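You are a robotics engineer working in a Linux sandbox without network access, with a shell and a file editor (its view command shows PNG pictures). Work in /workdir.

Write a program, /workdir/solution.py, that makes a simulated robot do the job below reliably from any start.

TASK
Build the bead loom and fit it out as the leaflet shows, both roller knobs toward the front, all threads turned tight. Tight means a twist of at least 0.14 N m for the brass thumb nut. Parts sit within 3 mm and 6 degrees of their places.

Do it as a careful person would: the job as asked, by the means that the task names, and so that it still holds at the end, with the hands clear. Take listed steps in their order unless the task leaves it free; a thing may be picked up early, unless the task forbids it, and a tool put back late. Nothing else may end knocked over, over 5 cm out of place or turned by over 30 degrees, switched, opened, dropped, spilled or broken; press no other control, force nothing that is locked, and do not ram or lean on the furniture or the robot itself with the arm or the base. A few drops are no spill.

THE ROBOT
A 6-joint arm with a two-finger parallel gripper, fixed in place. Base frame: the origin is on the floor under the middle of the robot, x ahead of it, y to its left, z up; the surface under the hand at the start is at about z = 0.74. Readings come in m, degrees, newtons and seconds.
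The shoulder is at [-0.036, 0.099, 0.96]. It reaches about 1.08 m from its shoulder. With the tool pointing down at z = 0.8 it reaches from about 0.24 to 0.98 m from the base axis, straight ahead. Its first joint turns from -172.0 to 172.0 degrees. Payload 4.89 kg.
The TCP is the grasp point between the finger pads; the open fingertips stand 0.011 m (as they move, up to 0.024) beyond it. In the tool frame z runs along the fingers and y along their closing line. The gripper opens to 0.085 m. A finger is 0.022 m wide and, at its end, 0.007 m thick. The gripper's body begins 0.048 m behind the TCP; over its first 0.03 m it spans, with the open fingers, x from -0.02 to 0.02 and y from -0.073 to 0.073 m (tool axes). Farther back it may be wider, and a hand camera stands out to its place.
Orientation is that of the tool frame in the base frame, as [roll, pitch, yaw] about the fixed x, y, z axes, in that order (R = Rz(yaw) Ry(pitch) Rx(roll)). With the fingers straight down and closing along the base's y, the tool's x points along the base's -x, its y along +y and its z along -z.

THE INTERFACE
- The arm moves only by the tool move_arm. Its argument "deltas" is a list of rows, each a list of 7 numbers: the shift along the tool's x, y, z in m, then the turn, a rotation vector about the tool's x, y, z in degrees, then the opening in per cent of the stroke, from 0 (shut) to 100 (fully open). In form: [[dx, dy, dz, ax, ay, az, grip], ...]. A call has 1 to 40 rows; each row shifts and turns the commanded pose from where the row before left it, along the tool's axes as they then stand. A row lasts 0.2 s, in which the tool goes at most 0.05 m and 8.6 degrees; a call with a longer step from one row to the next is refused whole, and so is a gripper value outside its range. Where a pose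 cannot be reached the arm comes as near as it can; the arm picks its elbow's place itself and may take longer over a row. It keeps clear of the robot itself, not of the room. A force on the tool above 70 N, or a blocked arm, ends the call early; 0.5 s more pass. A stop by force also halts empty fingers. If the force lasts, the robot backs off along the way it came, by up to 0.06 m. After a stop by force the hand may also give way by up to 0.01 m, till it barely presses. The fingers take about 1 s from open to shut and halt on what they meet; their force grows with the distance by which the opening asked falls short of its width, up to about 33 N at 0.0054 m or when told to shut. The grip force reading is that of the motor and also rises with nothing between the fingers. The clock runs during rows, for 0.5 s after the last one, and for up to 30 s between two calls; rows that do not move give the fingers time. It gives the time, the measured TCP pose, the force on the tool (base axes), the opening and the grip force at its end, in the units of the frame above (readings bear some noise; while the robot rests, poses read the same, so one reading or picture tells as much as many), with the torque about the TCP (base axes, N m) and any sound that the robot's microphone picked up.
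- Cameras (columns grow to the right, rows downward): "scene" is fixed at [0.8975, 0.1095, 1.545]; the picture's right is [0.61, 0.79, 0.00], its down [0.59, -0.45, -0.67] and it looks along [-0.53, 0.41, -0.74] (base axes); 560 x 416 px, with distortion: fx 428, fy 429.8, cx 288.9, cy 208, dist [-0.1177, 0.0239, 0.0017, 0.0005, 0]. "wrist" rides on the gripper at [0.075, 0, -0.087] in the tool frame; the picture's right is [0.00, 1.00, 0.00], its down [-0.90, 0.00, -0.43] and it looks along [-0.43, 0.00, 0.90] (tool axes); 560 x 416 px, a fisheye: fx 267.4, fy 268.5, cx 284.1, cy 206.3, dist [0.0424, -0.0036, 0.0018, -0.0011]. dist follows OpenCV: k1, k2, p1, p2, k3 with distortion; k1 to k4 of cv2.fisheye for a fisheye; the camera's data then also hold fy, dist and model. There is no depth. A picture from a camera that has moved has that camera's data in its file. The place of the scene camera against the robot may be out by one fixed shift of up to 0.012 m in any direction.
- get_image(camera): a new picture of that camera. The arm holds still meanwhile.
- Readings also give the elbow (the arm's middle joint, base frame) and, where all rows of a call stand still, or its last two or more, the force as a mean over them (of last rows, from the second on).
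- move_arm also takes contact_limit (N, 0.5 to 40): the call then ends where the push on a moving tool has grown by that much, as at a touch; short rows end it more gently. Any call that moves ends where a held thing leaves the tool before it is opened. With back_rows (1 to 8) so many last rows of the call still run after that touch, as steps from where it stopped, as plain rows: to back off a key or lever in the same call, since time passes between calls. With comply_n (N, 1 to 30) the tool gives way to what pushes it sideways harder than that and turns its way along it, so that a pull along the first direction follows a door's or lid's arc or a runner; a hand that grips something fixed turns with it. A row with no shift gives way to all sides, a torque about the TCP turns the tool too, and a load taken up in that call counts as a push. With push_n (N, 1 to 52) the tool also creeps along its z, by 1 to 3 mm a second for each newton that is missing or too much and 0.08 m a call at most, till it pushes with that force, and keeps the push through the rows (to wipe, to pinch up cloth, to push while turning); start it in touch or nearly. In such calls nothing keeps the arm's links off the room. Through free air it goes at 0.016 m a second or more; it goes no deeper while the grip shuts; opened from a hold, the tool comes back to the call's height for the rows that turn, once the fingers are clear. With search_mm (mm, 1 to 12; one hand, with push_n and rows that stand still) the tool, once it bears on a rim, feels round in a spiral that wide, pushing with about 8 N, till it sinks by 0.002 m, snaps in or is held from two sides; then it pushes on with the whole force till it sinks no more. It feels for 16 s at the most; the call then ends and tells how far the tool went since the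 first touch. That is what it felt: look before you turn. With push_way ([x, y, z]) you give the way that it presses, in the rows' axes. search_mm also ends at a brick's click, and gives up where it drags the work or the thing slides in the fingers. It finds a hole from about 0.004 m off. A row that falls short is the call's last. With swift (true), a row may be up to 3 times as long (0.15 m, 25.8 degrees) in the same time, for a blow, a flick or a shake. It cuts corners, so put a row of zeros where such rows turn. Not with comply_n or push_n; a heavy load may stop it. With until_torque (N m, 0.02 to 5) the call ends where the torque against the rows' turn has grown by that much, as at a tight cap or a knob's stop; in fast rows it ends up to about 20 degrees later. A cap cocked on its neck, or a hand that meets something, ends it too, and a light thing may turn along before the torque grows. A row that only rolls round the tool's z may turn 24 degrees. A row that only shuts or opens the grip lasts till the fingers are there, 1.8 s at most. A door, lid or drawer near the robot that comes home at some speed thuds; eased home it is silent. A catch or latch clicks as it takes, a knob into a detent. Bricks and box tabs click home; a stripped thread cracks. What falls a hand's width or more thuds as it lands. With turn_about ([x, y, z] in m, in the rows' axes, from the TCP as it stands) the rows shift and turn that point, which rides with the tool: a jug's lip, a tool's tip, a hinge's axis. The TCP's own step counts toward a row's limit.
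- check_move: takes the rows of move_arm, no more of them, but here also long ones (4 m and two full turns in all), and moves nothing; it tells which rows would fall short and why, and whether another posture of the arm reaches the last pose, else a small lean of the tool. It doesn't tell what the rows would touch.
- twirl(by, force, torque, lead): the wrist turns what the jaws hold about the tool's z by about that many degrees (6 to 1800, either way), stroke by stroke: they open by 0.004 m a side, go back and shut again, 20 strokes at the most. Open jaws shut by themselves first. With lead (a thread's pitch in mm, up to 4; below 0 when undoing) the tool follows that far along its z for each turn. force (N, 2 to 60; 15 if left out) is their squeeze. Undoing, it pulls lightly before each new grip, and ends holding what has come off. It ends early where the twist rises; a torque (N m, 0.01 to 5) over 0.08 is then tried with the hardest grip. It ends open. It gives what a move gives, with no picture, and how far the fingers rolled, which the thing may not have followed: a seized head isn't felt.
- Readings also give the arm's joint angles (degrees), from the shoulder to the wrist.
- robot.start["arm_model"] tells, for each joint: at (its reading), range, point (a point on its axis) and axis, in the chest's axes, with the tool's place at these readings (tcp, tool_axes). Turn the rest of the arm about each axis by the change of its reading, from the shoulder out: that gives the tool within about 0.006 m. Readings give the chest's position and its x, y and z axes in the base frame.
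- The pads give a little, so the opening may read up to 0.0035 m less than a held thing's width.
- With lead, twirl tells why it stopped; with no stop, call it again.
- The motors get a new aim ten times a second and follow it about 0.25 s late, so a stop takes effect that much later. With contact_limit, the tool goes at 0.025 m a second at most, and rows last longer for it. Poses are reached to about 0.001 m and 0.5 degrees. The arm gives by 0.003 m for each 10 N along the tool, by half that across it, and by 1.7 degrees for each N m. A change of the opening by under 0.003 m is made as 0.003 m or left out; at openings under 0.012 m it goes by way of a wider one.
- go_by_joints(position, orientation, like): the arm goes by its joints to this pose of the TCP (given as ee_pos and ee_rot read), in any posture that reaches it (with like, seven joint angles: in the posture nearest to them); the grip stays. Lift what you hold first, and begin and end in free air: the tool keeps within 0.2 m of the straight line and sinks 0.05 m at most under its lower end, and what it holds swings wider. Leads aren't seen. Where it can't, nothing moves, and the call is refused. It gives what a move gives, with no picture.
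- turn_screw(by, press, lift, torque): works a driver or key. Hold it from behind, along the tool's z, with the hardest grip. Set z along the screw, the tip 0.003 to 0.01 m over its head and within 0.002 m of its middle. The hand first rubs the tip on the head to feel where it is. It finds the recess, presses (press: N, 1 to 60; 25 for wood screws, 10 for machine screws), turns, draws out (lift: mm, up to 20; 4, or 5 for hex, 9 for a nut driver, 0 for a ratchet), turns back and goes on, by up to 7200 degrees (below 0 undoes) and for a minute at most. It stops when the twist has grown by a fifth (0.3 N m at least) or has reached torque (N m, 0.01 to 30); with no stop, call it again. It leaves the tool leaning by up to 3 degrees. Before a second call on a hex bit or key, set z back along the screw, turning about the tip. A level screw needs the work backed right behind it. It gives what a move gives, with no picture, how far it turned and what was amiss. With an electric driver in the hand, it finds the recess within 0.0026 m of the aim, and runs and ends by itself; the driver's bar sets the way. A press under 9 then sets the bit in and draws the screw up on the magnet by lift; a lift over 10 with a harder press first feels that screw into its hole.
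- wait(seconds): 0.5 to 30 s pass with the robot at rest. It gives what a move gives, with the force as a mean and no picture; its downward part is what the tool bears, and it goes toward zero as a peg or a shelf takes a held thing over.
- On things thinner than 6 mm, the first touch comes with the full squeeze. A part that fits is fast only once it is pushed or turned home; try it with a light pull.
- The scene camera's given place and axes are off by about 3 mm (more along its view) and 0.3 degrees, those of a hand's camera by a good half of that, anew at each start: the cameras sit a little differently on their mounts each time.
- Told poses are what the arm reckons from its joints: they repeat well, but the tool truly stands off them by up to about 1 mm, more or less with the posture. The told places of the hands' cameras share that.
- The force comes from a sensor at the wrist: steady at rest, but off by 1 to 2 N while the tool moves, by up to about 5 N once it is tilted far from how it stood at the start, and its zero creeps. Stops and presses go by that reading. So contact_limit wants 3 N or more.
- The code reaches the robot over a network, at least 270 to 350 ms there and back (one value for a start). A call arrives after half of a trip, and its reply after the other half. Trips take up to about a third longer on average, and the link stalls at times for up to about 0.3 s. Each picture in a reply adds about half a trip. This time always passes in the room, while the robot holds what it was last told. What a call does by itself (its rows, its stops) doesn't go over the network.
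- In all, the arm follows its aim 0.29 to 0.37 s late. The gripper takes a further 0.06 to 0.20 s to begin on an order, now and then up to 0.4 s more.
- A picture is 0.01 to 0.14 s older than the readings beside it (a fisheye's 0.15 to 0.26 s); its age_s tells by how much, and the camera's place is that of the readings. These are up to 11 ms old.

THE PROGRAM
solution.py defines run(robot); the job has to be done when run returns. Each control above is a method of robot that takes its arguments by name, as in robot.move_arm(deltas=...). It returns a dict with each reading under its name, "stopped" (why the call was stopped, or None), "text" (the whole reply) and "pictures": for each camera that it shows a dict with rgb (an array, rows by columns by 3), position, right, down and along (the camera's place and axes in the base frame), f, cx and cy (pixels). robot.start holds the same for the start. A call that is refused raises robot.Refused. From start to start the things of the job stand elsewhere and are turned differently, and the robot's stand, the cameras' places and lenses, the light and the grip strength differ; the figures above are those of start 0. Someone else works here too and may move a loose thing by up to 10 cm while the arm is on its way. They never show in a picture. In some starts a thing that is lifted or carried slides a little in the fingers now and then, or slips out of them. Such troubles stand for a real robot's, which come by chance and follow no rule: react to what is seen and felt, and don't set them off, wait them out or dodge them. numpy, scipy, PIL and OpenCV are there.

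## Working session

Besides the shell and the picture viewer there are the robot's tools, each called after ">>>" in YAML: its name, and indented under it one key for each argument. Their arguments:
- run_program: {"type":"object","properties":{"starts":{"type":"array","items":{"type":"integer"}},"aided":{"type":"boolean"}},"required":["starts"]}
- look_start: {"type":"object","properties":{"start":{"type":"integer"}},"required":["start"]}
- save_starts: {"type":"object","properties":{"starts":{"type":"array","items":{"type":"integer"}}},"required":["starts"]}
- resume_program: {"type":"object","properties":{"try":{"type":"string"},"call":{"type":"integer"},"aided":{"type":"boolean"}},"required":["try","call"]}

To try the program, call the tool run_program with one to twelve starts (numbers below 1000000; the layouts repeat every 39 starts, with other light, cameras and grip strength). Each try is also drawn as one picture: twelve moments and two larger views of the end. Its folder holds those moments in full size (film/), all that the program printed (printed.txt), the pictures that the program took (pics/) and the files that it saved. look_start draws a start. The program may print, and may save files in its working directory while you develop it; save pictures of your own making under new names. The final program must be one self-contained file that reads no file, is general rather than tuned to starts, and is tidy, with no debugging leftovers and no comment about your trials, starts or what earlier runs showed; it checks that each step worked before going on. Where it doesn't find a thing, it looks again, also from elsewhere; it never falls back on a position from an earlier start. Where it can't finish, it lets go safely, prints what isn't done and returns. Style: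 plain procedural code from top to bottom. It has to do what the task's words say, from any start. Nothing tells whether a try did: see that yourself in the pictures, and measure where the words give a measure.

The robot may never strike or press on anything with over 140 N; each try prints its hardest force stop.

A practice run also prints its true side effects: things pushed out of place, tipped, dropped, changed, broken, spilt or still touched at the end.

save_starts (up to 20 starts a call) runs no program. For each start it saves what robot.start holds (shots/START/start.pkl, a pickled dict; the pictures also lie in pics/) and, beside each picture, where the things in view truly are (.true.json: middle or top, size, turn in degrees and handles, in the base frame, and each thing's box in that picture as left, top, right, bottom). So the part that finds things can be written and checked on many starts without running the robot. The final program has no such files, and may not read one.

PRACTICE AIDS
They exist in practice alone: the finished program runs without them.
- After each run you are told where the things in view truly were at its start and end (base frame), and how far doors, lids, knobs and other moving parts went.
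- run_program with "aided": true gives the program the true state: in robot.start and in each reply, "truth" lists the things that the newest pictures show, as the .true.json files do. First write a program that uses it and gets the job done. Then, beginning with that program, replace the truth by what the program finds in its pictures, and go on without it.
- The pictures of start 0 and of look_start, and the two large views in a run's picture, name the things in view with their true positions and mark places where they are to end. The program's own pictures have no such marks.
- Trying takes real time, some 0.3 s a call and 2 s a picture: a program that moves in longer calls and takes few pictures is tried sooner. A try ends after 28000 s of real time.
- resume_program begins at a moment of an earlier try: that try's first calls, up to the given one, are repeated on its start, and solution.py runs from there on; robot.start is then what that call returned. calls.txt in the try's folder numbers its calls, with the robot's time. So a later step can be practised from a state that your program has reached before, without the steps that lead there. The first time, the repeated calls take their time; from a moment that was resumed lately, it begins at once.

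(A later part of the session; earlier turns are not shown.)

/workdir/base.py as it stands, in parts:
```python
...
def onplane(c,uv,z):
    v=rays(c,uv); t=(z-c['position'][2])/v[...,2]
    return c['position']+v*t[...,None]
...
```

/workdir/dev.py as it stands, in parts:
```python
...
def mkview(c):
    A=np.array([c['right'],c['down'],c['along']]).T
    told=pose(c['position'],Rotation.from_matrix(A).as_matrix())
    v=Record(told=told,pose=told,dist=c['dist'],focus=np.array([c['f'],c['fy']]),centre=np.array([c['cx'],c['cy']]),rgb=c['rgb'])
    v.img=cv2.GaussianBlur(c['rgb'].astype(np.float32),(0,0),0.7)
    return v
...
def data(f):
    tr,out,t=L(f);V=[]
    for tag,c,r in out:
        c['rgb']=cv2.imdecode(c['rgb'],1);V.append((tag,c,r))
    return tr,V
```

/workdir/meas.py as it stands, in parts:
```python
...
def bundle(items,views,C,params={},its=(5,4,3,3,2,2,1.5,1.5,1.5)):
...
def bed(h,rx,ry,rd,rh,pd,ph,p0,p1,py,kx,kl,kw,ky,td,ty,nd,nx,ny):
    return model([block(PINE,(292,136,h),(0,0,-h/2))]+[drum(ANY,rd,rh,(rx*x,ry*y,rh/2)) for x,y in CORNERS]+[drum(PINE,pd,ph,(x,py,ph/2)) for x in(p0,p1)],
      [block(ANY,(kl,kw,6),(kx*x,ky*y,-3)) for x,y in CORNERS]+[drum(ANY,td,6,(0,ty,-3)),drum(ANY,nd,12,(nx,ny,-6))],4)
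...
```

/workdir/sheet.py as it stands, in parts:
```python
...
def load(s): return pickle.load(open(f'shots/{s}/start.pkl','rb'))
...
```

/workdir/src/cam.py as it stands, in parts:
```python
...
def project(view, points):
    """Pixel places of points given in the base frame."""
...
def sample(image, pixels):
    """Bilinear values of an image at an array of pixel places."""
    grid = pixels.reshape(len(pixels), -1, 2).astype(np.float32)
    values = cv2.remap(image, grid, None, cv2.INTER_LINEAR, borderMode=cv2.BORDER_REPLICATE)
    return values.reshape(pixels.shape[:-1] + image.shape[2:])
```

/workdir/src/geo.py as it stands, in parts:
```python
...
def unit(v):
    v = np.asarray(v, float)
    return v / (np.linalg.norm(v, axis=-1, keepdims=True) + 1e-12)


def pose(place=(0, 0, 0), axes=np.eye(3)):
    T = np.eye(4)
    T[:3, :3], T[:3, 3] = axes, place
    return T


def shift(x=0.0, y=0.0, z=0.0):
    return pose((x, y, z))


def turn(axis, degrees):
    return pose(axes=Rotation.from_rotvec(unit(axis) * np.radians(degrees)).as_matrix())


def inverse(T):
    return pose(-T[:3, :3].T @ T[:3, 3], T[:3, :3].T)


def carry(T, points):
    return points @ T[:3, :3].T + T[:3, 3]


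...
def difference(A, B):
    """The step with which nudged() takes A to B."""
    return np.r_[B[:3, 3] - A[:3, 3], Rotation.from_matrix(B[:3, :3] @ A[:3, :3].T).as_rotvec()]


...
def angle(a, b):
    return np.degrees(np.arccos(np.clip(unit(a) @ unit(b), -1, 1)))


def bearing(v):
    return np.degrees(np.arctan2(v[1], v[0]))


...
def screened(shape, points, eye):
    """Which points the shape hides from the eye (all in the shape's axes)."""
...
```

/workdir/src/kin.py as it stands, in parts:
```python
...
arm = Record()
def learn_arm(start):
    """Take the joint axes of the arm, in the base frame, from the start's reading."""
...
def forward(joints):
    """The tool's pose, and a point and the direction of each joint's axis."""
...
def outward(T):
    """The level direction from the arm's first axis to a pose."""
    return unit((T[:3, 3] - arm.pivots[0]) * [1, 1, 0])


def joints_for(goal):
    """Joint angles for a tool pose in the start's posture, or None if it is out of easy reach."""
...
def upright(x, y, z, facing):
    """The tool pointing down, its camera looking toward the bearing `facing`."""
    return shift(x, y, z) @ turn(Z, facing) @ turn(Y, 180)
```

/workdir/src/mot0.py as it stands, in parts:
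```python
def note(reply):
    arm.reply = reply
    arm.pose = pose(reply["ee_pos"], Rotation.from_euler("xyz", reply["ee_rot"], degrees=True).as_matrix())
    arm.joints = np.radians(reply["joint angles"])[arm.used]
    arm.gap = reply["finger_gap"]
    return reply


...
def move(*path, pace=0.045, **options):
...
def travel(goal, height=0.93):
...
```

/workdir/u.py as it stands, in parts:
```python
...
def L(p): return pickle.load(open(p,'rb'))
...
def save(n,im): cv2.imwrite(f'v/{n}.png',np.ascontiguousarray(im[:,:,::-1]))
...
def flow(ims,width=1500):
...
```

View /workdir/v/a.png

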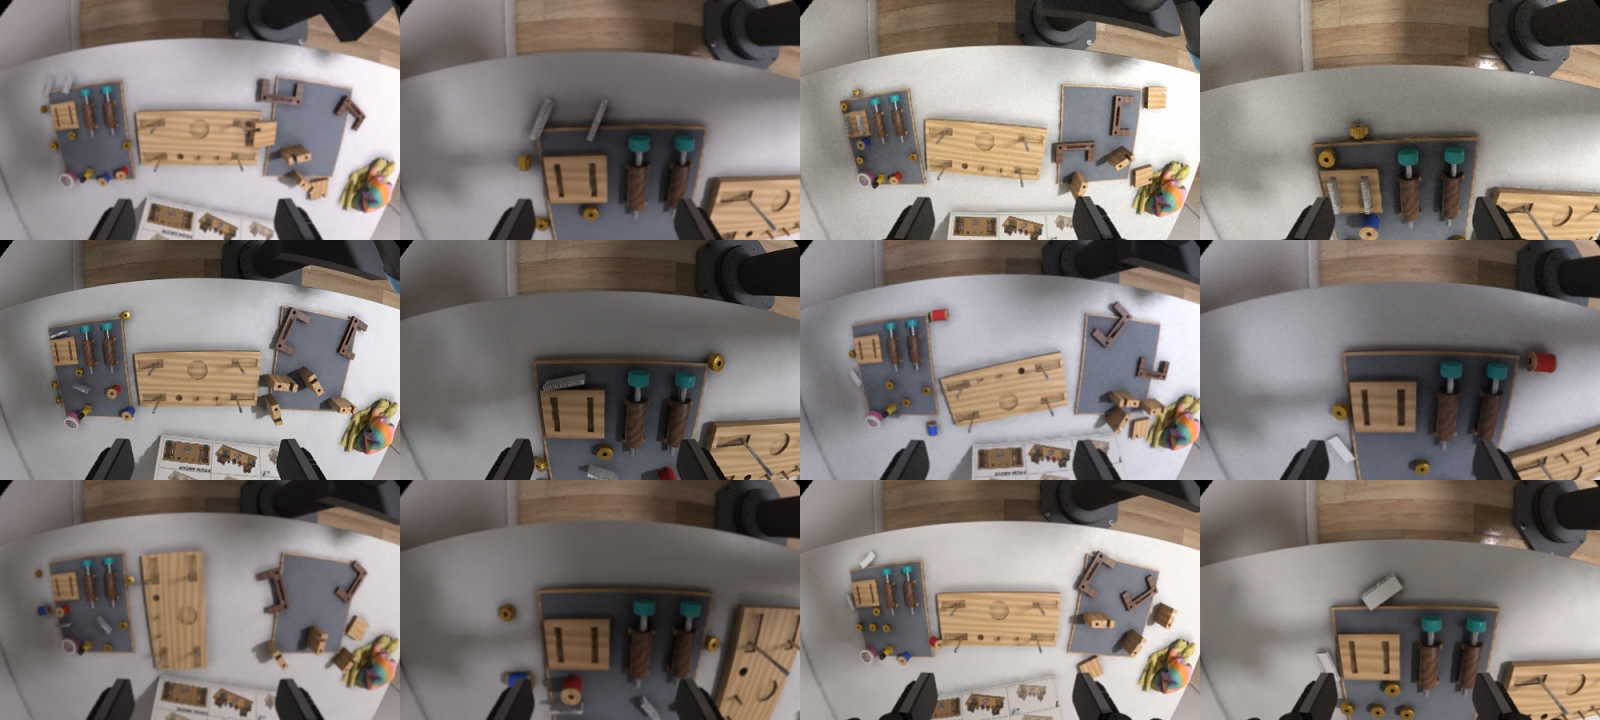

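```bash
cd /workdir; cat > t1.py <<'E'
from dev import *
import collections
NM={'bead loom bed':'bed','loom cheek':'cheek','loom bridge':'bridge','warp roller':'roller','warp comb':'comb','red thread spool':'red spool','blue thread spool':'blue spool','yellow needle case':'needle case','seed bead tin':'tin','brass thumb nut':'nut'}
S=collections.defaultdict(list)
for f in sorted(glob.glob('runs/*/data.pkl')):
    tr,V=data(f)
    for tag,c,r in V[5:]:
        v=mkview(c);im=v.img+4
        sub=im[:250:4,60:500:4].reshape(-1,3);lg=np.log(sub);g=lg.mean(1);ch=np.ptp(lg,axis=1)
        wh=np.median(sub[(ch<0.2)&(g>np.percentile(g[ch<0.2],50))],0)
        lg=np.log(im/wh);F=np.dstack([lg[...,0]-lg[...,1],lg[...,2]-lg[...,1],lg.mean(2)]).astype(np.float32)
        def add(k,P):
            uv=project(v,P);ok=(uv[:,0]>60)&(uv[:,0]<500)&(uv[:,1]>5)&(uv[:,1]<240)
            if ok.any(): S[k].append(sample(F,uv[ok]))
        ro=[t for t in tr if t['name']=='warp roller']
        add('felt',np.array([(np.add(ro[0]['centre'],ro[1]['centre'])/2-[0,0,.012])+turn(Z,ro[0]['yaw'])[:3,1]*d for d in(-.04,.05,.06,.07)]))
        S['wh'].append(np.log(wh/wh[1])[None]+[0,np.log(wh[1]),0])
        for t in tr:
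            if t['tilt']>3: continue
            n=NM[t['name']];T=shift(*t['centre'])@turn(Z,t['yaw'])
            if n=='bed': T=T@shift(z=-.031)
            if n=='roller': T=T@turn(X,-90)@shift(z=.007)
            sh=SHAPES[n];e=carry(inverse(T),v.pose[:3,3]);ok=(np.sum(unit(e-sh.faces)*sh.normals,1)>0.4)&~screened(sh,sh.faces,e)
            for k in set(sh.colours):
                if k!=ANY and (ok&(sh.colours==k)).any(): add((n,int(k)),carry(T,sh.faces[ok&(sh.colours==k)]))
for k,v in S.items():
    a=np.vstack(v);print(k,len(a),' '.join(str(np.percentile(a[:,i],[10,50,90]).round(2)) for i in range(3)),np.corrcoef(a[:,0],a[:,1])[0,1].round(2))
E
python3 t1.py
```

```text
wh 156 [0.   0.02 0.04] [4.86 5.14 5.41] [-0.02  0.01  0.04] -0.6
('bed', 0) 25422 [0.15 0.19 0.23] [-0.34 -0.28 -0.21] [-0.95 -0.31  0.04] -0.73
('bridge', 1) 10733 [0.13 0.25 0.32] [-0.23 -0.14 -0.03] [-1.73 -0.95 -0.46] -0.88
('cheek', 0) 10489 [0.17 0.24 0.28] [-0.38 -0.32 -0.21] [-1.56 -1.04 -0.27] -0.93
felt 190 [-0.05 -0.03 -0.02] [0.04 0.07 0.09] [-1.19 -0.84 -0.38] 0.47
('roller', 1) 11464 [0.18 0.28 0.33] [-0.26 -0.19 -0.09] [-1.77 -1.25 -0.77] -0.85
('roller', 7) 2299 [-1.09 -0.94 -0.42] [-0.02  0.    0.02] [-1.45 -0.96 -0.64] -0.15
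('red spool', 0) 943 [0.16 0.21 0.35] [-0.33 -0.29 -0.15] [-1.11 -0.3  -0.02] -0.12
('red spool', 5) 702 [0.69 1.17 1.28] [-0.18 -0.04  0.03] [-1.88 -1.56 -1.05] 0.62
('blue spool', 0) 851 [0.04 0.2  0.24] [-0.33 -0.28  0.06] [-1.24 -0.49 -0.08] -0.95
('blue spool', 6) 800 [-0.48 -0.42  0.07] [0.21 0.72 0.76] [-1.76 -1.38 -0.9 ] -0.94
('nut', 4) 1088 [0.09 0.24 0.28] [-0.93 -0.8  -0.24] [-1.52 -0.85 -0.26] -0.88
('needle case', 4) 1251 [0.17 0.2  0.25] [-1.68 -1.15 -0.31] [-1.32 -0.93 -0.43] 0.23
('tin', 8) 499 [0.13 0.58 0.75] [0.06 0.27 0.37] [-1.56 -1.01 -0.54] 0.93
('tin', 3) 337 [0.   0.05 0.31] [-0.03  0.    0.13] [-0.84 -0.39  0.19] 0.78
('comb', 3) 3323 [-0.01  0.02  0.08] [-0.09 -0.01  0.02] [-1.08 -0.48 -0.07] -0.64
```

```bash
cd /workdir; cat > e3.py <<'E'
import pickle,time
np.set_printoptions(precision=2,suppress=True,linewidth=200)
def log(*a):
    with open('log.txt','a') as f: print(*a,file=f)
MOUNT=pose((.075,0,-.088),Rotation.from_euler('xyz',[-25.5,0,90],degrees=True).as_matrix())
def run(robot):
    learn_arm(robot.start); arm.robot=robot; arm.grip=100; note(robot.start); out=[]
    def shot(tag,cam='wrist'):
        c=robot.get_image(camera=cam)['pictures'][cam]
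        out.append((tag,c,{k:v for k,v in arm.reply.items() if k not in('pictures','truth')}))
        if cam=='wrist': log('  cam tool',(pose(c['position'],np.array([c['right'],c['down'],c['along']]).T)@inverse(MOUNT))[:3,3]*1e3)
    def show(t):
        r=arm.reply; log(t,'t',r['time'],arm.pose[:3,3]*1e3,r['ee_rot'],'F',r['contact_force'],'gap',r['finger_gap'],r['grip_force'],r['stopped'],{k:v for k,v in r.items() if k not in robot.start})
    T=upright(.36,.37,.80,0); travel(T); show('travel'); shot(85)
    note(robot.wait(seconds=0.5)); show('wait'); shot('w')
    for g in (67,54,26,7,0):
        arm.grip=g; move(arm.pose); show(g); shot(g)
    shot('scene','scene')
    move(T); show('corr')
    for d in (0.0003,0.0003,-0.0003,-0.0003):
        move(shift(d)@arm.pose); show(d)
    move(shift(z=-.025)@T); show('low')
    move(shift(z=-.045)@T,contact_limit=4); show('touch'); log(arm.reply['text'])
    note(robot.wait(seconds=0.5)); show('wait')
    move(shift(z=.003)@arm.pose); show('up3')
    move(shift(z=-.045)@T,contact_limit=4,pace=0.001); show('touch slow')
    move(shift(z=.01)@arm.pose); show('up10')
    arm.grip=100; move(arm.pose)
    move(shift(z=-.06)@T,contact_limit=4,pace=0.002); show('touch open')
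    move(shift(z=.1)@T); show('up')
    r=robot.check_move(deltas=[[0,0,-0.05,0,0,0,100]]); log({k:v for k,v in r.items() if k!='truth'})
    r=robot.check_move(deltas=[[0,0,-0.05,0,0,0,100],[0.3,-0.2,0,0,0,0,100]]); log({k:v for k,v in r.items() if k!='truth'})
    # the robot's body: how near may the tool come
    for az in (60,85,110):
      for f in (0,90,180,-90):
        res=[]
        for z in (0.77,0.93):
          A=upright(.06+.5*np.cos(np.radians(az)),.5*np.sin(np.radians(az)),z,az+f*0.95)
          qa,qb=arm.joints,joints_for(A); path=[forward(qa+t*(qb-qa))[0] for t in (.25,.5,.75)]+[A]+[pose(-outward(A)*d)@A for d in np.arange(.1,.3,.01)]
          rows=[];here=arm.pose
          for g in path:
            s=difference(here,g);rows.append([*(here[:3,:3].T@s[:3]),*np.degrees(here[:3,:3].T@s[3:]),100]);here=g
          t=robot.check_move(deltas=np.array(rows).tolist())['text']
          import re
          m=re.search(r'row (\d+)',t); res.append((z,None if not m else round(.4-.01*(int(m.group(1))-5),2),'body' in t))
        log(az,f,res)
    pickle.dump(out,open('grip.pkl','wb'))
E
cat src/geo.py src/kin.py src/mot0.py e3.py > solution.py
```

```text
(no output)
```

>>> run_program:
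  starts: [0]
  aided: true

```text
start 0: the program crashed; ended at 39 s after 35 calls; force stops 0; side effects: none; picture: runs/007_start0/film.png
truly, at the start (base frame, m): bead loom bed middle [0.328, 0.529, 0.791], turned 5.0 degrees; loom cheek middle [-0.128, 0.455, 0.749], turned 85.0 degrees; loom cheek middle [0.016, 0.663, 0.749], turned -1.0 degrees; loom cheek middle [-0.002, 0.525, 0.779], turned -156.0 degrees; loom cheek middle [0.188, 0.631, 0.749], turned 87.0 degrees; warp roller middle [0.539, 0.43, 0.76], turned -3.0 degrees; loom bridge middle [-0.009, 0.4, 0.754], turned 164.0 degrees; warp comb middle [0.511, 0.519, 0.759], turned -4.0 degrees; warp roller middle [0.596, 0.427, 0.76], turned -3.0 degrees; loom bridge middle [0.082, 0.442, 0.754], turned -1.0 degrees; warp comb middle [0.698, 0.422, 0.761], turned -3.0 degrees; red thread spool middle [0.54, 0.616, 0.766], turned -155.0 degrees; blue thread spool middle [0.59, 0.61, 0.766], turned 82.0 degrees; yellow needle case middle [0.639, 0.585, 0.778], turned -3.0 degrees; seed bead tin middle [0.697, 0.582, 0.761], turned -3.0 degrees; brass thumb nut middle [0.665, 0.478, 0.755], turned 99.0 degrees
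truly, at the end (base frame, m): bead loom bed middle [0.328, 0.529, 0.791], turned 5.0 degrees; loom cheek middle [-0.128, 0.455, 0.749], turned 85.0 degrees; loom cheek middle [0.016, 0.663, 0.749], turned -1.0 degrees; loom cheek middle [0.188, 0.631, 0.749], turned 87.0 degrees; warp roller middle [0.539, 0.43, 0.76], turned -3.0 degrees; loom bridge middle [-0.009, 0.4, 0.754], turned 164.0 degrees; warp comb middle [0.511, 0.519, 0.759], turned -4.0 degrees; warp roller middle [0.596, 0.427, 0.76], turned -3.0 degrees; loom bridge middle [0.082, 0.442, 0.754], turned -1.0 degrees; warp comb middle [0.698, 0.422, 0.761], turned -3.0 degrees; red thread spool middle [0.54, 0.616, 0.766], turned -155.0 degrees; blue thread spool middle [0.59, 0.61, 0.766], turned 82.0 degrees; yellow needle case middle [0.639, 0.585, 0.778], turned -3.0 degrees; seed bead tin middle [0.697, 0.582, 0.761], turned -3.0 degrees; brass thumb nut middle [0.665, 0.478, 0.755], turned 99.0 degrees; brass thumb nut middle [0.735, 0.455, 0.75], turned -38.0 degrees
Traceback (most recent call last):
  File "solution.py", line 347, in run
    qa,qb=arm.joints,joints_for(A); path=[forward(qa+t*(qb-qa))[0] for t in (.25,.5,.75)]+[A]+[pose(-outward(A)*d)@A for d in np.arange(.1,.3,.01)]
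                                                        ~~^~~
TypeError: unsupported operand type(s) for -: 'NoneType' and 'float'
```

```bash
cd /workdir; cat runs/007*/log.txt | cut -c1-420 | grep -v '^chest\|^elbow\|^joint\|^ee_\|^torque\|^finger\|^grip\|^time'
```

```text
travel t 2.2 [359.9 369.  800.1] [-179.8, -0.2, -180.0] F [0.3, -0.1, -0.2] gap 0.0852 0.1 None {"joints allow a turn about the tool's z of": [140.0, -210.0]}
  cam tool [359.52 369.16 800.04]
wait t 4.0 [359.7 369.3 800.1] [-179.9, -0.1, -180.0] F [0.2, 0.0, 0.1] gap 0.0852 0.0 None {'mean force': [0.21, -0.09, 0.14]}
  cam tool [359.54 369.17 800.16]
67 t 6.3 [359.7 369.2 800.1] [-179.9, -0.1, -180.0] F [0.3, -0.2, 0.2] gap 0.0572 0.0 None {'mean force': [0.25, -0.07, 0.18], "joints allow a turn about the tool's z of": [140.0, -210.0]}
  cam tool [359.54 369.27 800.26]
54 t 8.1 [359.7 369.3 800.1] [-179.9, -0.1, -180.0] F [0.4, -0.1, 0.0] gap 0.0464 0.1 None {'mean force': [0.23, -0.06, 0.12], "joints allow a turn about the tool's z of": [140.0, -210.0]}
  cam tool [359.54 369.17 800.26]
26 t 10.4 [359.7 369.3 800.1] [-179.9, -0.1, -180.0] F [0.2, -0.1, 0.2] gap 0.0224 0.1 None {'mean force': [0.27, -0.09, 0.11], "joints allow a turn about the tool's z of": [140.0, -210.0]}
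  cam tool [359.53 369.28 800.16]
7 t 12.2 [359.7 369.3 800.1] [-179.9, -0.1, -180.0] F [0.3, -0.1, 0.0] gap 0.0068 0.1 None {'mean force': [0.29, -0.11, 0.13], "joints allow a turn about the tool's z of": [140.0, -210.0]}
  cam tool [359.54 369.17 800.16]
0 t 14.1 [359.7 369.3 800.1] [-179.9, -0.1, -180.0] F [0.3, 0.0, 0.2] gap 0.0 26.5 None {'mean force': [0.27, -0.14, 0.13], "joints allow a turn about the tool's z of": [140.0, -210.0]}
  cam tool [359.54 369.17 800.16]
corr t 16.2 [360.  370.1 800.2] [-179.9, -0.1, -180.0] F [0.0, -0.5, 0.1] gap 0.0 26.9 None {"joints allow a turn about the tool's z of": [140.0, -210.0]}
0.0003 t 17.4 [360.  370.1 800.2] [-179.9, -0.1, -180.0] F [0.1, -0.5, 0.1] gap 0.0 26.2 None {"joints allow a turn about the tool's z of": [140.0, -210.0]}
0.0003 t 18.5 [360.9 371.2 800.3] [-179.9, -0.1, -180.0] F [0.1, -0.5, 0.2] gap 0.0 27.0 None {"joints allow a turn about the tool's z of": [140.0, -210.0]}
-0.0003 t 19.7 [360.8 371.2 800.2] [-179.9, -0.1, -180.0] F [0.0, -0.4, 0.1] gap 0.0 26.3 None {"joints allow a turn about the tool's z of": [140.0, -210.0]}
-0.0003 t 21.0 [360.2 370.  800.1] [-179.9, -0.1, -180.0] F [0.0, -0.1, -0.1] gap 0.0 26.4 None {"joints allow a turn about the tool's z of": [140.0, -210.0]}
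low t 22.1 [360.1 370.3 775.3] [179.7, 0.2, 180.0] F [0.3, -0.3, 0.3] gap 0.0 26.9 None {"joints allow a turn about the tool's z of": [140.0, -210.0]}
touch t 23.9 [359.8 370.7 763.1] [179.8, 0.0, -180.0] F [0.2, -0.4, 1.1] gap 0.0 26.4 stopped in row 1: the force on the tool changed by as much as was asked; the commanded pose now lies on the row's line, as far along as the tool got {"joints allow a turn about the tool's z of": [140.0, -210.0], 'stopped in row 1': "the force on the tool changed by as much as was asked; the commanded pose now lies on the row's line,
contact_force: [0.2, -0.4, 1.1]
stopped in row 1: the force on the tool changed by as much as was asked; the commanded pose now lies on the row's line, as far along as the tool got
wait t 25.2 [359.8 370.7 763.2] [179.8, 0.0, -180.0] F [0.4, -0.4, 0.3] gap 0.0 26.8 None {'mean force': [0.34, -0.28, 0.27]}
up3 t 26.4 [359.7 370.6 766.3] [179.8, 0.0, -180.0] F [0.0, -0.6, -0.4] gap 0.0 26.6 None {"joints allow a turn about the tool's z of": [140.0, -210.0]}
touch slow t 28.4 [359.9 369.9 762.9] [179.8, 0.0, -180.0] F [0.0, 0.1, 0.3] gap 0.0 26.4 stopped in row 6: the force on the tool changed by as much as was asked; the commanded pose now lies on the row's line, as far along as the tool got {"joints allow a turn about the tool's z of": [140.0, -210.0], 'stopped in row 6': "the force on the tool changed by as much as was asked; the commanded pose now lies on the row's l
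up10 t 29.6 [359.4 370.  773.1] [179.8, 0.0, -180.0] F [0.3, -0.2, -0.8] gap 0.0 26.6 None {"joints allow a turn about the tool's z of": [140.0, -210.0]}
touch open t 35.4 [359.6 370.1 750.1] [-179.7, 0.1, 180.0] F [0.3, -1.3, 1.0] gap 0.0852 0.2 stopped in row 14: the force on the tool changed by as much as was asked; the commanded pose now lies on the row's line, as far along as the tool got {"joints allow a turn about the tool's z of": [140.0, -210.0], 'stopped in row 14': "the force on the tool changed by as much as was asked; the commanded pose now lies on the ro
up t 37.2 [359.8 369.1 900.4] [179.7, 0.0, 180.0] F [-0.2, -0.1, -0.9] gap 0.0852 0.2 None {"joints allow a turn about the tool's z of": [140.0, -210.0]}
{'stopped': None, 'text': 'every row is in reach', 'every row is in reach': '', 'pictures': {}}
{'stopped': None, 'text': "would fall short: row 2 (row 2: the arm would meet the robot's body; short by 0.203 m and 0.0 degrees; no clear posture reaches the last pose from here)", 'would fall short': "row 2 (row 2: the arm would meet the robot's body; short by 0.203 m and 0.0 degrees; no clear posture reaches the last pose from here)", 'pictures': {}}
60 0 [(0.77, 0.26, True), (0.93, 0.31, True)]
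60 90 [(0.77, 0.26, True), (0.93, 0.31, True)]
```

```bash
cd /workdir; python3 - <<'E'
s=open('e3.py').read()
a=s.index("    note(robot.wait(seconds=0.5)); show('wait'); shot('w')");b=s.index("    pickle.dump")
s=s[:a]+'''    for g in (67,54,26,7):
        arm.grip=g; move(arm.pose); shot(g)
    arm.grip=100
    travel(upright(.4,.4,.95,135)); shot('s','scene'); travel(upright(.55,.2,.95,45)); shot('s','scene')
    import re
    for az in (-70,-30,10,45,65,80,95,110,125):
        res=[]
        for z,f in ((0.77,0),(0.85,0),(0.93,0),(1.15,0),(0.85,130)):
          A=upright(.06+.55*np.cos(np.radians(az)),.55*np.sin(np.radians(az)),z,az+f)
          qa,qb=arm.joints,joints_for(A); path=[forward(qa+t*(qb-qa))[0] for t in (.25,.5,.75)]+[A]+[pose(-outward(A)*d)@A for d in np.arange(.1,.35,.01)]
          rows=[];here=arm.pose
          for g in path:
            s=difference(here,g);rows.append([*(here[:3,:3].T@s[:3]),*np.degrees(here[:3,:3].T@s[3:]),100]);here=g
          t=robot.check_move(deltas=np.array(rows).tolist())['text']
          m=re.search(r'row (\\d+)',t)
          if m:
            k=int(m.group(1));q=joints_for(path[k-2]);res.append((z,round(.45-.01*(k-5),2),'body' in t,None if q is None else np.degrees(q[:3]).round().astype(int).tolist()))
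          else: res.append((z,None))
        log(az,res)
'''+s[b:]
open('e3.py','w').write(s)
E
cat src/geo.py src/kin.py src/mot0.py e3.py > solution.py
```

```text
(no output)
```

>>> run_program:
  starts: [0]
  aided: true

```text
start 0: the program ran to its end; ended at 36 s after 59 calls; force stops 0; side effects: none; picture: runs/008_start0/film.png
truly, at the start (base frame, m): bead loom bed middle [0.328, 0.529, 0.791], turned 5.0 degrees; loom cheek middle [-0.128, 0.455, 0.749], turned 85.0 degrees; loom cheek middle [0.016, 0.663, 0.749], turned -1.0 degrees; loom cheek middle [-0.002, 0.525, 0.779], turned -156.0 degrees; loom cheek middle [0.188, 0.631, 0.749], turned 87.0 degrees; warp roller middle [0.539, 0.43, 0.76], turned -3.0 degrees; loom bridge middle [-0.009, 0.4, 0.754], turned 164.0 degrees; warp comb middle [0.511, 0.519, 0.759], turned -4.0 degrees; warp roller middle [0.596, 0.427, 0.76], turned -3.0 degrees; loom bridge middle [0.082, 0.442, 0.754], turned -1.0 degrees; warp comb middle [0.698, 0.422, 0.761], turned -3.0 degrees; red thread spool middle [0.54, 0.616, 0.766], turned -155.0 degrees; blue thread spool middle [0.59, 0.61, 0.766], turned 82.0 degrees; yellow needle case middle [0.639, 0.585, 0.778], turned -3.0 degrees; seed bead tin middle [0.697, 0.582, 0.761], turned -3.0 degrees; brass thumb nut middle [0.665, 0.478, 0.755], turned 99.0 degrees
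truly, at the end (base frame, m): bead loom bed middle [0.328, 0.529, 0.791], turned 5.0 degrees; loom cheek middle [-0.128, 0.455, 0.749], turned 85.0 degrees; loom cheek middle [0.016, 0.663, 0.749], turned -1.0 degrees; loom cheek middle [-0.002, 0.525, 0.779], turned -156.0 degrees; loom cheek middle [0.188, 0.631, 0.749], turned 87.0 degrees; warp roller middle [0.539, 0.43, 0.76], turned -3.0 degrees; loom bridge middle [-0.009, 0.4, 0.754], turned 164.0 degrees; warp comb middle [0.511, 0.519, 0.759], turned -4.0 degrees; warp roller middle [0.596, 0.427, 0.76], turned -3.0 degrees; loom bridge middle [0.082, 0.442, 0.754], turned -1.0 degrees; warp comb middle [0.698, 0.422, 0.761], turned -3.0 degrees; red thread spool middle [0.54, 0.616, 0.766], turned -155.0 degrees; blue thread spool middle [0.59, 0.61, 0.766], turned 82.0 degrees; yellow needle case middle [0.639, 0.585, 0.778], turned -3.0 degrees; seed bead tin middle [0.697, 0.582, 0.761], turned -3.0 degrees; brass thumb nut middle [0.665, 0.478, 0.755], turned 99.0 degrees
```

```bash
cd /workdir; tail -9 runs/008*/log.txt | tr -d ' ' | sed 's/True/T/g;s/False/F/g'; python3 - <<'E'
from dev import *
o=L('runs/008_start0/grip.pkl')
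save('a',flow([c['rgb'][150:] for t,c,r in o[:5]]+[np.clip(c['rgb'][:266]*1.5,0,255).astype(np.uint8) for t,c,r in o[6:7]],1700))
E
```

```text
-70[(0.77,0.27,T,None),(0.85,0.22,T,None),(0.93,None),(1.15,None),(0.85,0.22,T,None)]
-30[(0.77,0.27,T,None),(0.85,0.22,T,None),(0.93,None),(1.15,None),(0.85,0.22,T,None)]
10[(0.77,0.27,T,None),(0.85,0.22,T,None),(0.93,None),(1.15,None),(0.85,0.22,T,None)]
45[(0.77,0.27,T,None),(0.85,0.22,T,None),(0.93,None),(1.15,None),(0.85,0.22,T,None)]
65[(0.77,0.27,T,None),(0.85,0.26,T,None),(0.93,0.33,T,[42,-18,137]),(1.15,0.38,T,[45,-17,103]),(0.85,0.26,T,None)]
80[(0.77,0.27,T,None),(0.85,0.28,T,[52,-17,151]),(0.93,0.34,T,[58,-16,136]),(1.15,0.39,T,[60,-16,102]),(0.85,0.28,T,[52,-17,151])]
95[(0.77,0.27,T,None),(0.85,0.28,T,[67,-17,151]),(0.93,0.35,T,[73,-14,135]),(1.15,0.41,T,[76,-13,100]),(0.85,0.28,T,[67,-17,151])]
110[(0.77,0.27,T,None),(0.85,0.31,T,[85,-11,147]),(0.93,0.38,T,[90,-9,131]),(1.15,0.44,T,[93,-8,97]),(0.85,0.31,T,[85,-10,147])]
125[(0.77,0.27,T,None),(0.85,0.34,T,[102,-5,143]),(0.93,0.42,T,[107,-3,126]),(1.15,0.45,T,[111,6,83]),(0.85,0.34,T,[102,-5,143])]
```

View /workdir/v/a.png

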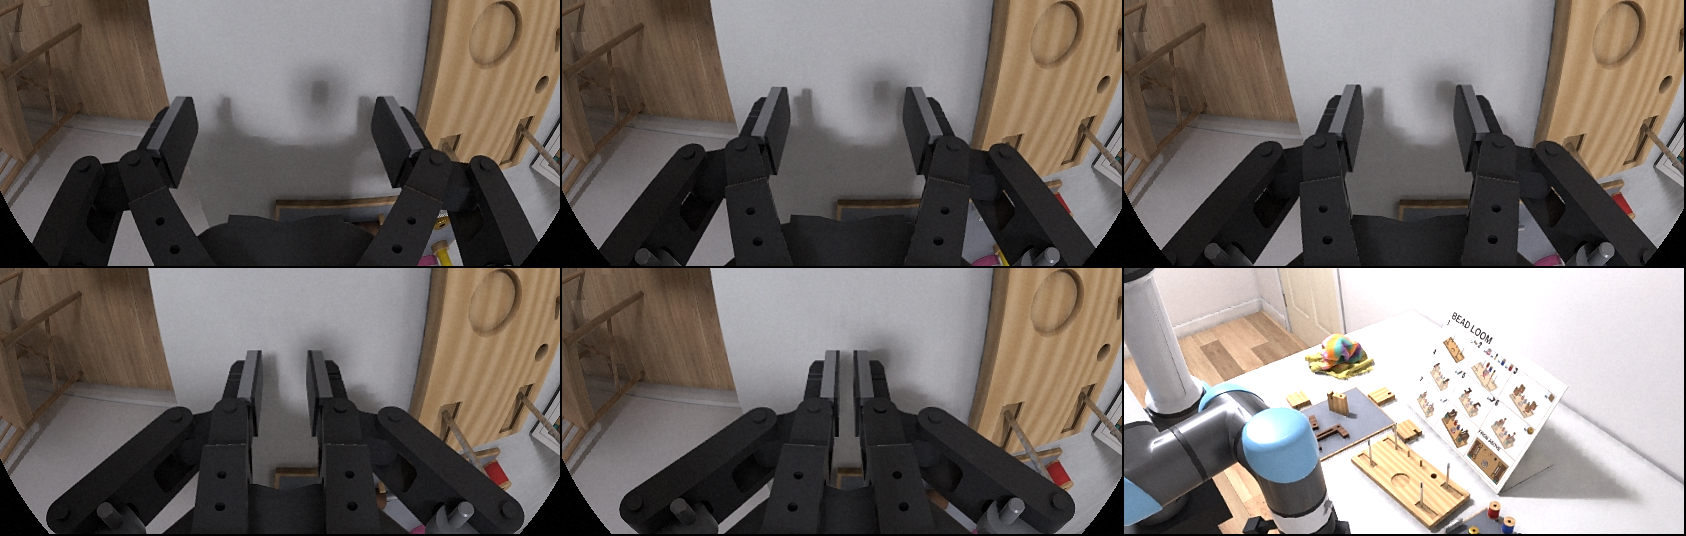

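```bash
cd /workdir; cat > t1.py <<'E'
from meas import *
from base import onplane
V={k:mkview(W(f'runs/005_start0/v{k}.pkl')) for k in range(28)}
c={k:W(f'runs/004_start0/top{k}.pkl') for k in range(9)}
for k in range(9): V[100+k]=mkview(c[k])
t1=onplane(c[7],[[101,99],[414,97]],.748);t1b=onplane(c[6],[[207,275]],.748);print(t1,t1b)
t2=onplane(c[3],[[184,89],[511,127]],.748);t2b=onplane(c[4],[[160,217]],.748);print(t2,t2b)
def rect(a,b,c):
    u=unit(b-a);n=np.cross(u,Z);l=(c-a)@n;return shift(*((a+b)/2+n*l/2-[0,0,.004]))@turn(Z,bearing(n)),l*1e3,np.linalg.norm(b-a)*1e3
T1,l1,w1=rect(*t1,t1b[0]);T2,l2,w2=rect(*t2,t2b[0]);print(l1,w1,l2,w2)
C,items=pickle.load(open('fit0.pkl','rb'))
P=lambda f,**d:(f,d,list(d))
def bed2(h,rx,ry,rd,pd,ph,p0,py,kx,kl,kw,td,ty,nd):
    return bed(h,rx,ry,rd,82,pd,ph,-p0,0,py,kx,kl,kw,ry,td,ty,nd,p0,py)
params={'bed':P(bed2,h=20,rx=92,ry=42,rd=5.5,pd=6,ph=23,p0=46,py=44,kx=108,kl=58.6,kw=20,td=47.2,ty=-25,nd=16),'t1':P(tray,l=l1,w=w1,e=4),'t2':P(tray,l=l2,w=w2,e=4),'holder':P(holder,l=76,w=67,h=12,sx=22,sw=7,sl=50),
 'cheek':P(cheek,hd=7.5,hx=-15.5,sw=8.5,sx=13,sd=15.5),'bridge':P(bridge,ul=33.5,uw=67,sw=6.5,sl=50,sx=-17,hd=8,hx=-17,hy=42),'nut':P(nut,d=21.3,h=13,hd=6.4)}
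items=items[:4]+[['nut',shift(.6647,.478,.755),[7,10,11,12,13,104]],['t1',T1,[19,20,21,22,23,24,25,26,27,106,107,108]],['t2',T2,[7,8,9,11,12,13,14,15,16,17,18,103,104,105]],['holder',shift(.6755,.4235,.754)@turn(Z,-3),[7,10,11,12,13,103,104]]]
C=bundle(items,V,C,params,(8,7,6,5,4,3,3,3,3,3,3,2,2,2,1.5,1.5,1.5))
for k,(f,d,_) in params.items(): print(k,{a:round(float(b),2) for a,b in d.items()})
for nm,T,_ in items: print(nm,T[:3,3]*1e3,bearing(T[:3,0]).round(1),angle(T[:3,2],Z).round(1))
E
python3 t1.py
```

```text
[[-0.078   0.3767  0.748 ]
 [-0.0739  0.6293  0.748 ]] [[0.1381 0.3702 0.748 ]]
[[0.5026 0.3631 0.748 ]
 [0.5158 0.617  0.748 ]] [[0.7185 0.351  0.748 ]]
216.16195802118713 252.68516218394694 216.2146557753231 254.2321612478966
med res 0.20237702876329422 C [-0.4979 -0.6318 -1.808  -0.057   0.1932  0.0009]
view shifts rms [0.1143 0.1019 0.0796]
bed {'h': 19.24, 'rx': 92.19, 'ry': 42.06, 'rd': 5.62, 'pd': 5.74, 'ph': 23.31, 'p0': 46.06, 'py': 44.23, 'kx': 108.03, 'kl': 58.89, 'kw': 20.41, 'td': 47.25, 'ty': -24.91, 'nd': 16.06}
t1 {'l': 218.8, 'w': 255.65, 'e': 3.27}
t2 {'l': 218.9, 'w': 255.66, 'e': 3.46}
holder {'l': 79.8, 'w': 69.77, 'h': 7.65, 'sx': 23.22, 'sw': 7.33, 'sl': 51.54}
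cheek {'hd': 7.25, 'hx': -15.35, 'sw': 8.7, 'sx': 13.16, 'sd': 15.74}
bridge {'ul': 33.28, 'uw': 67.58, 'sw': 6.42, 'sl': 50.54, 'sx': -16.74, 'hd': 7.44, 'hx': -16.99, 'hy': 42.14}
nut {'d': 21.35, 'h': 9.95, 'hd': 6.47}
bed [328.2191 528.6746 759.3091] 5.5 0.2
cheek [ -1.8404 525.3411 779.367 ] -156.2 0.2
cheek [ 15.6826 662.7059 748.4836] -0.8 90.3
bridge [ 81.8084 441.9562 753.8561] -0.8 0.3
nut [664.6405 478.1419 756.3962] -0.1 1.8
t1 [ 30.9528 502.1617 744.1633] -0.7 0.2
t2 [615.8696 483.7063 743.6651] -2.8 0.1
holder [675.0186 422.4487 751.7659] -2.8 0.1
```

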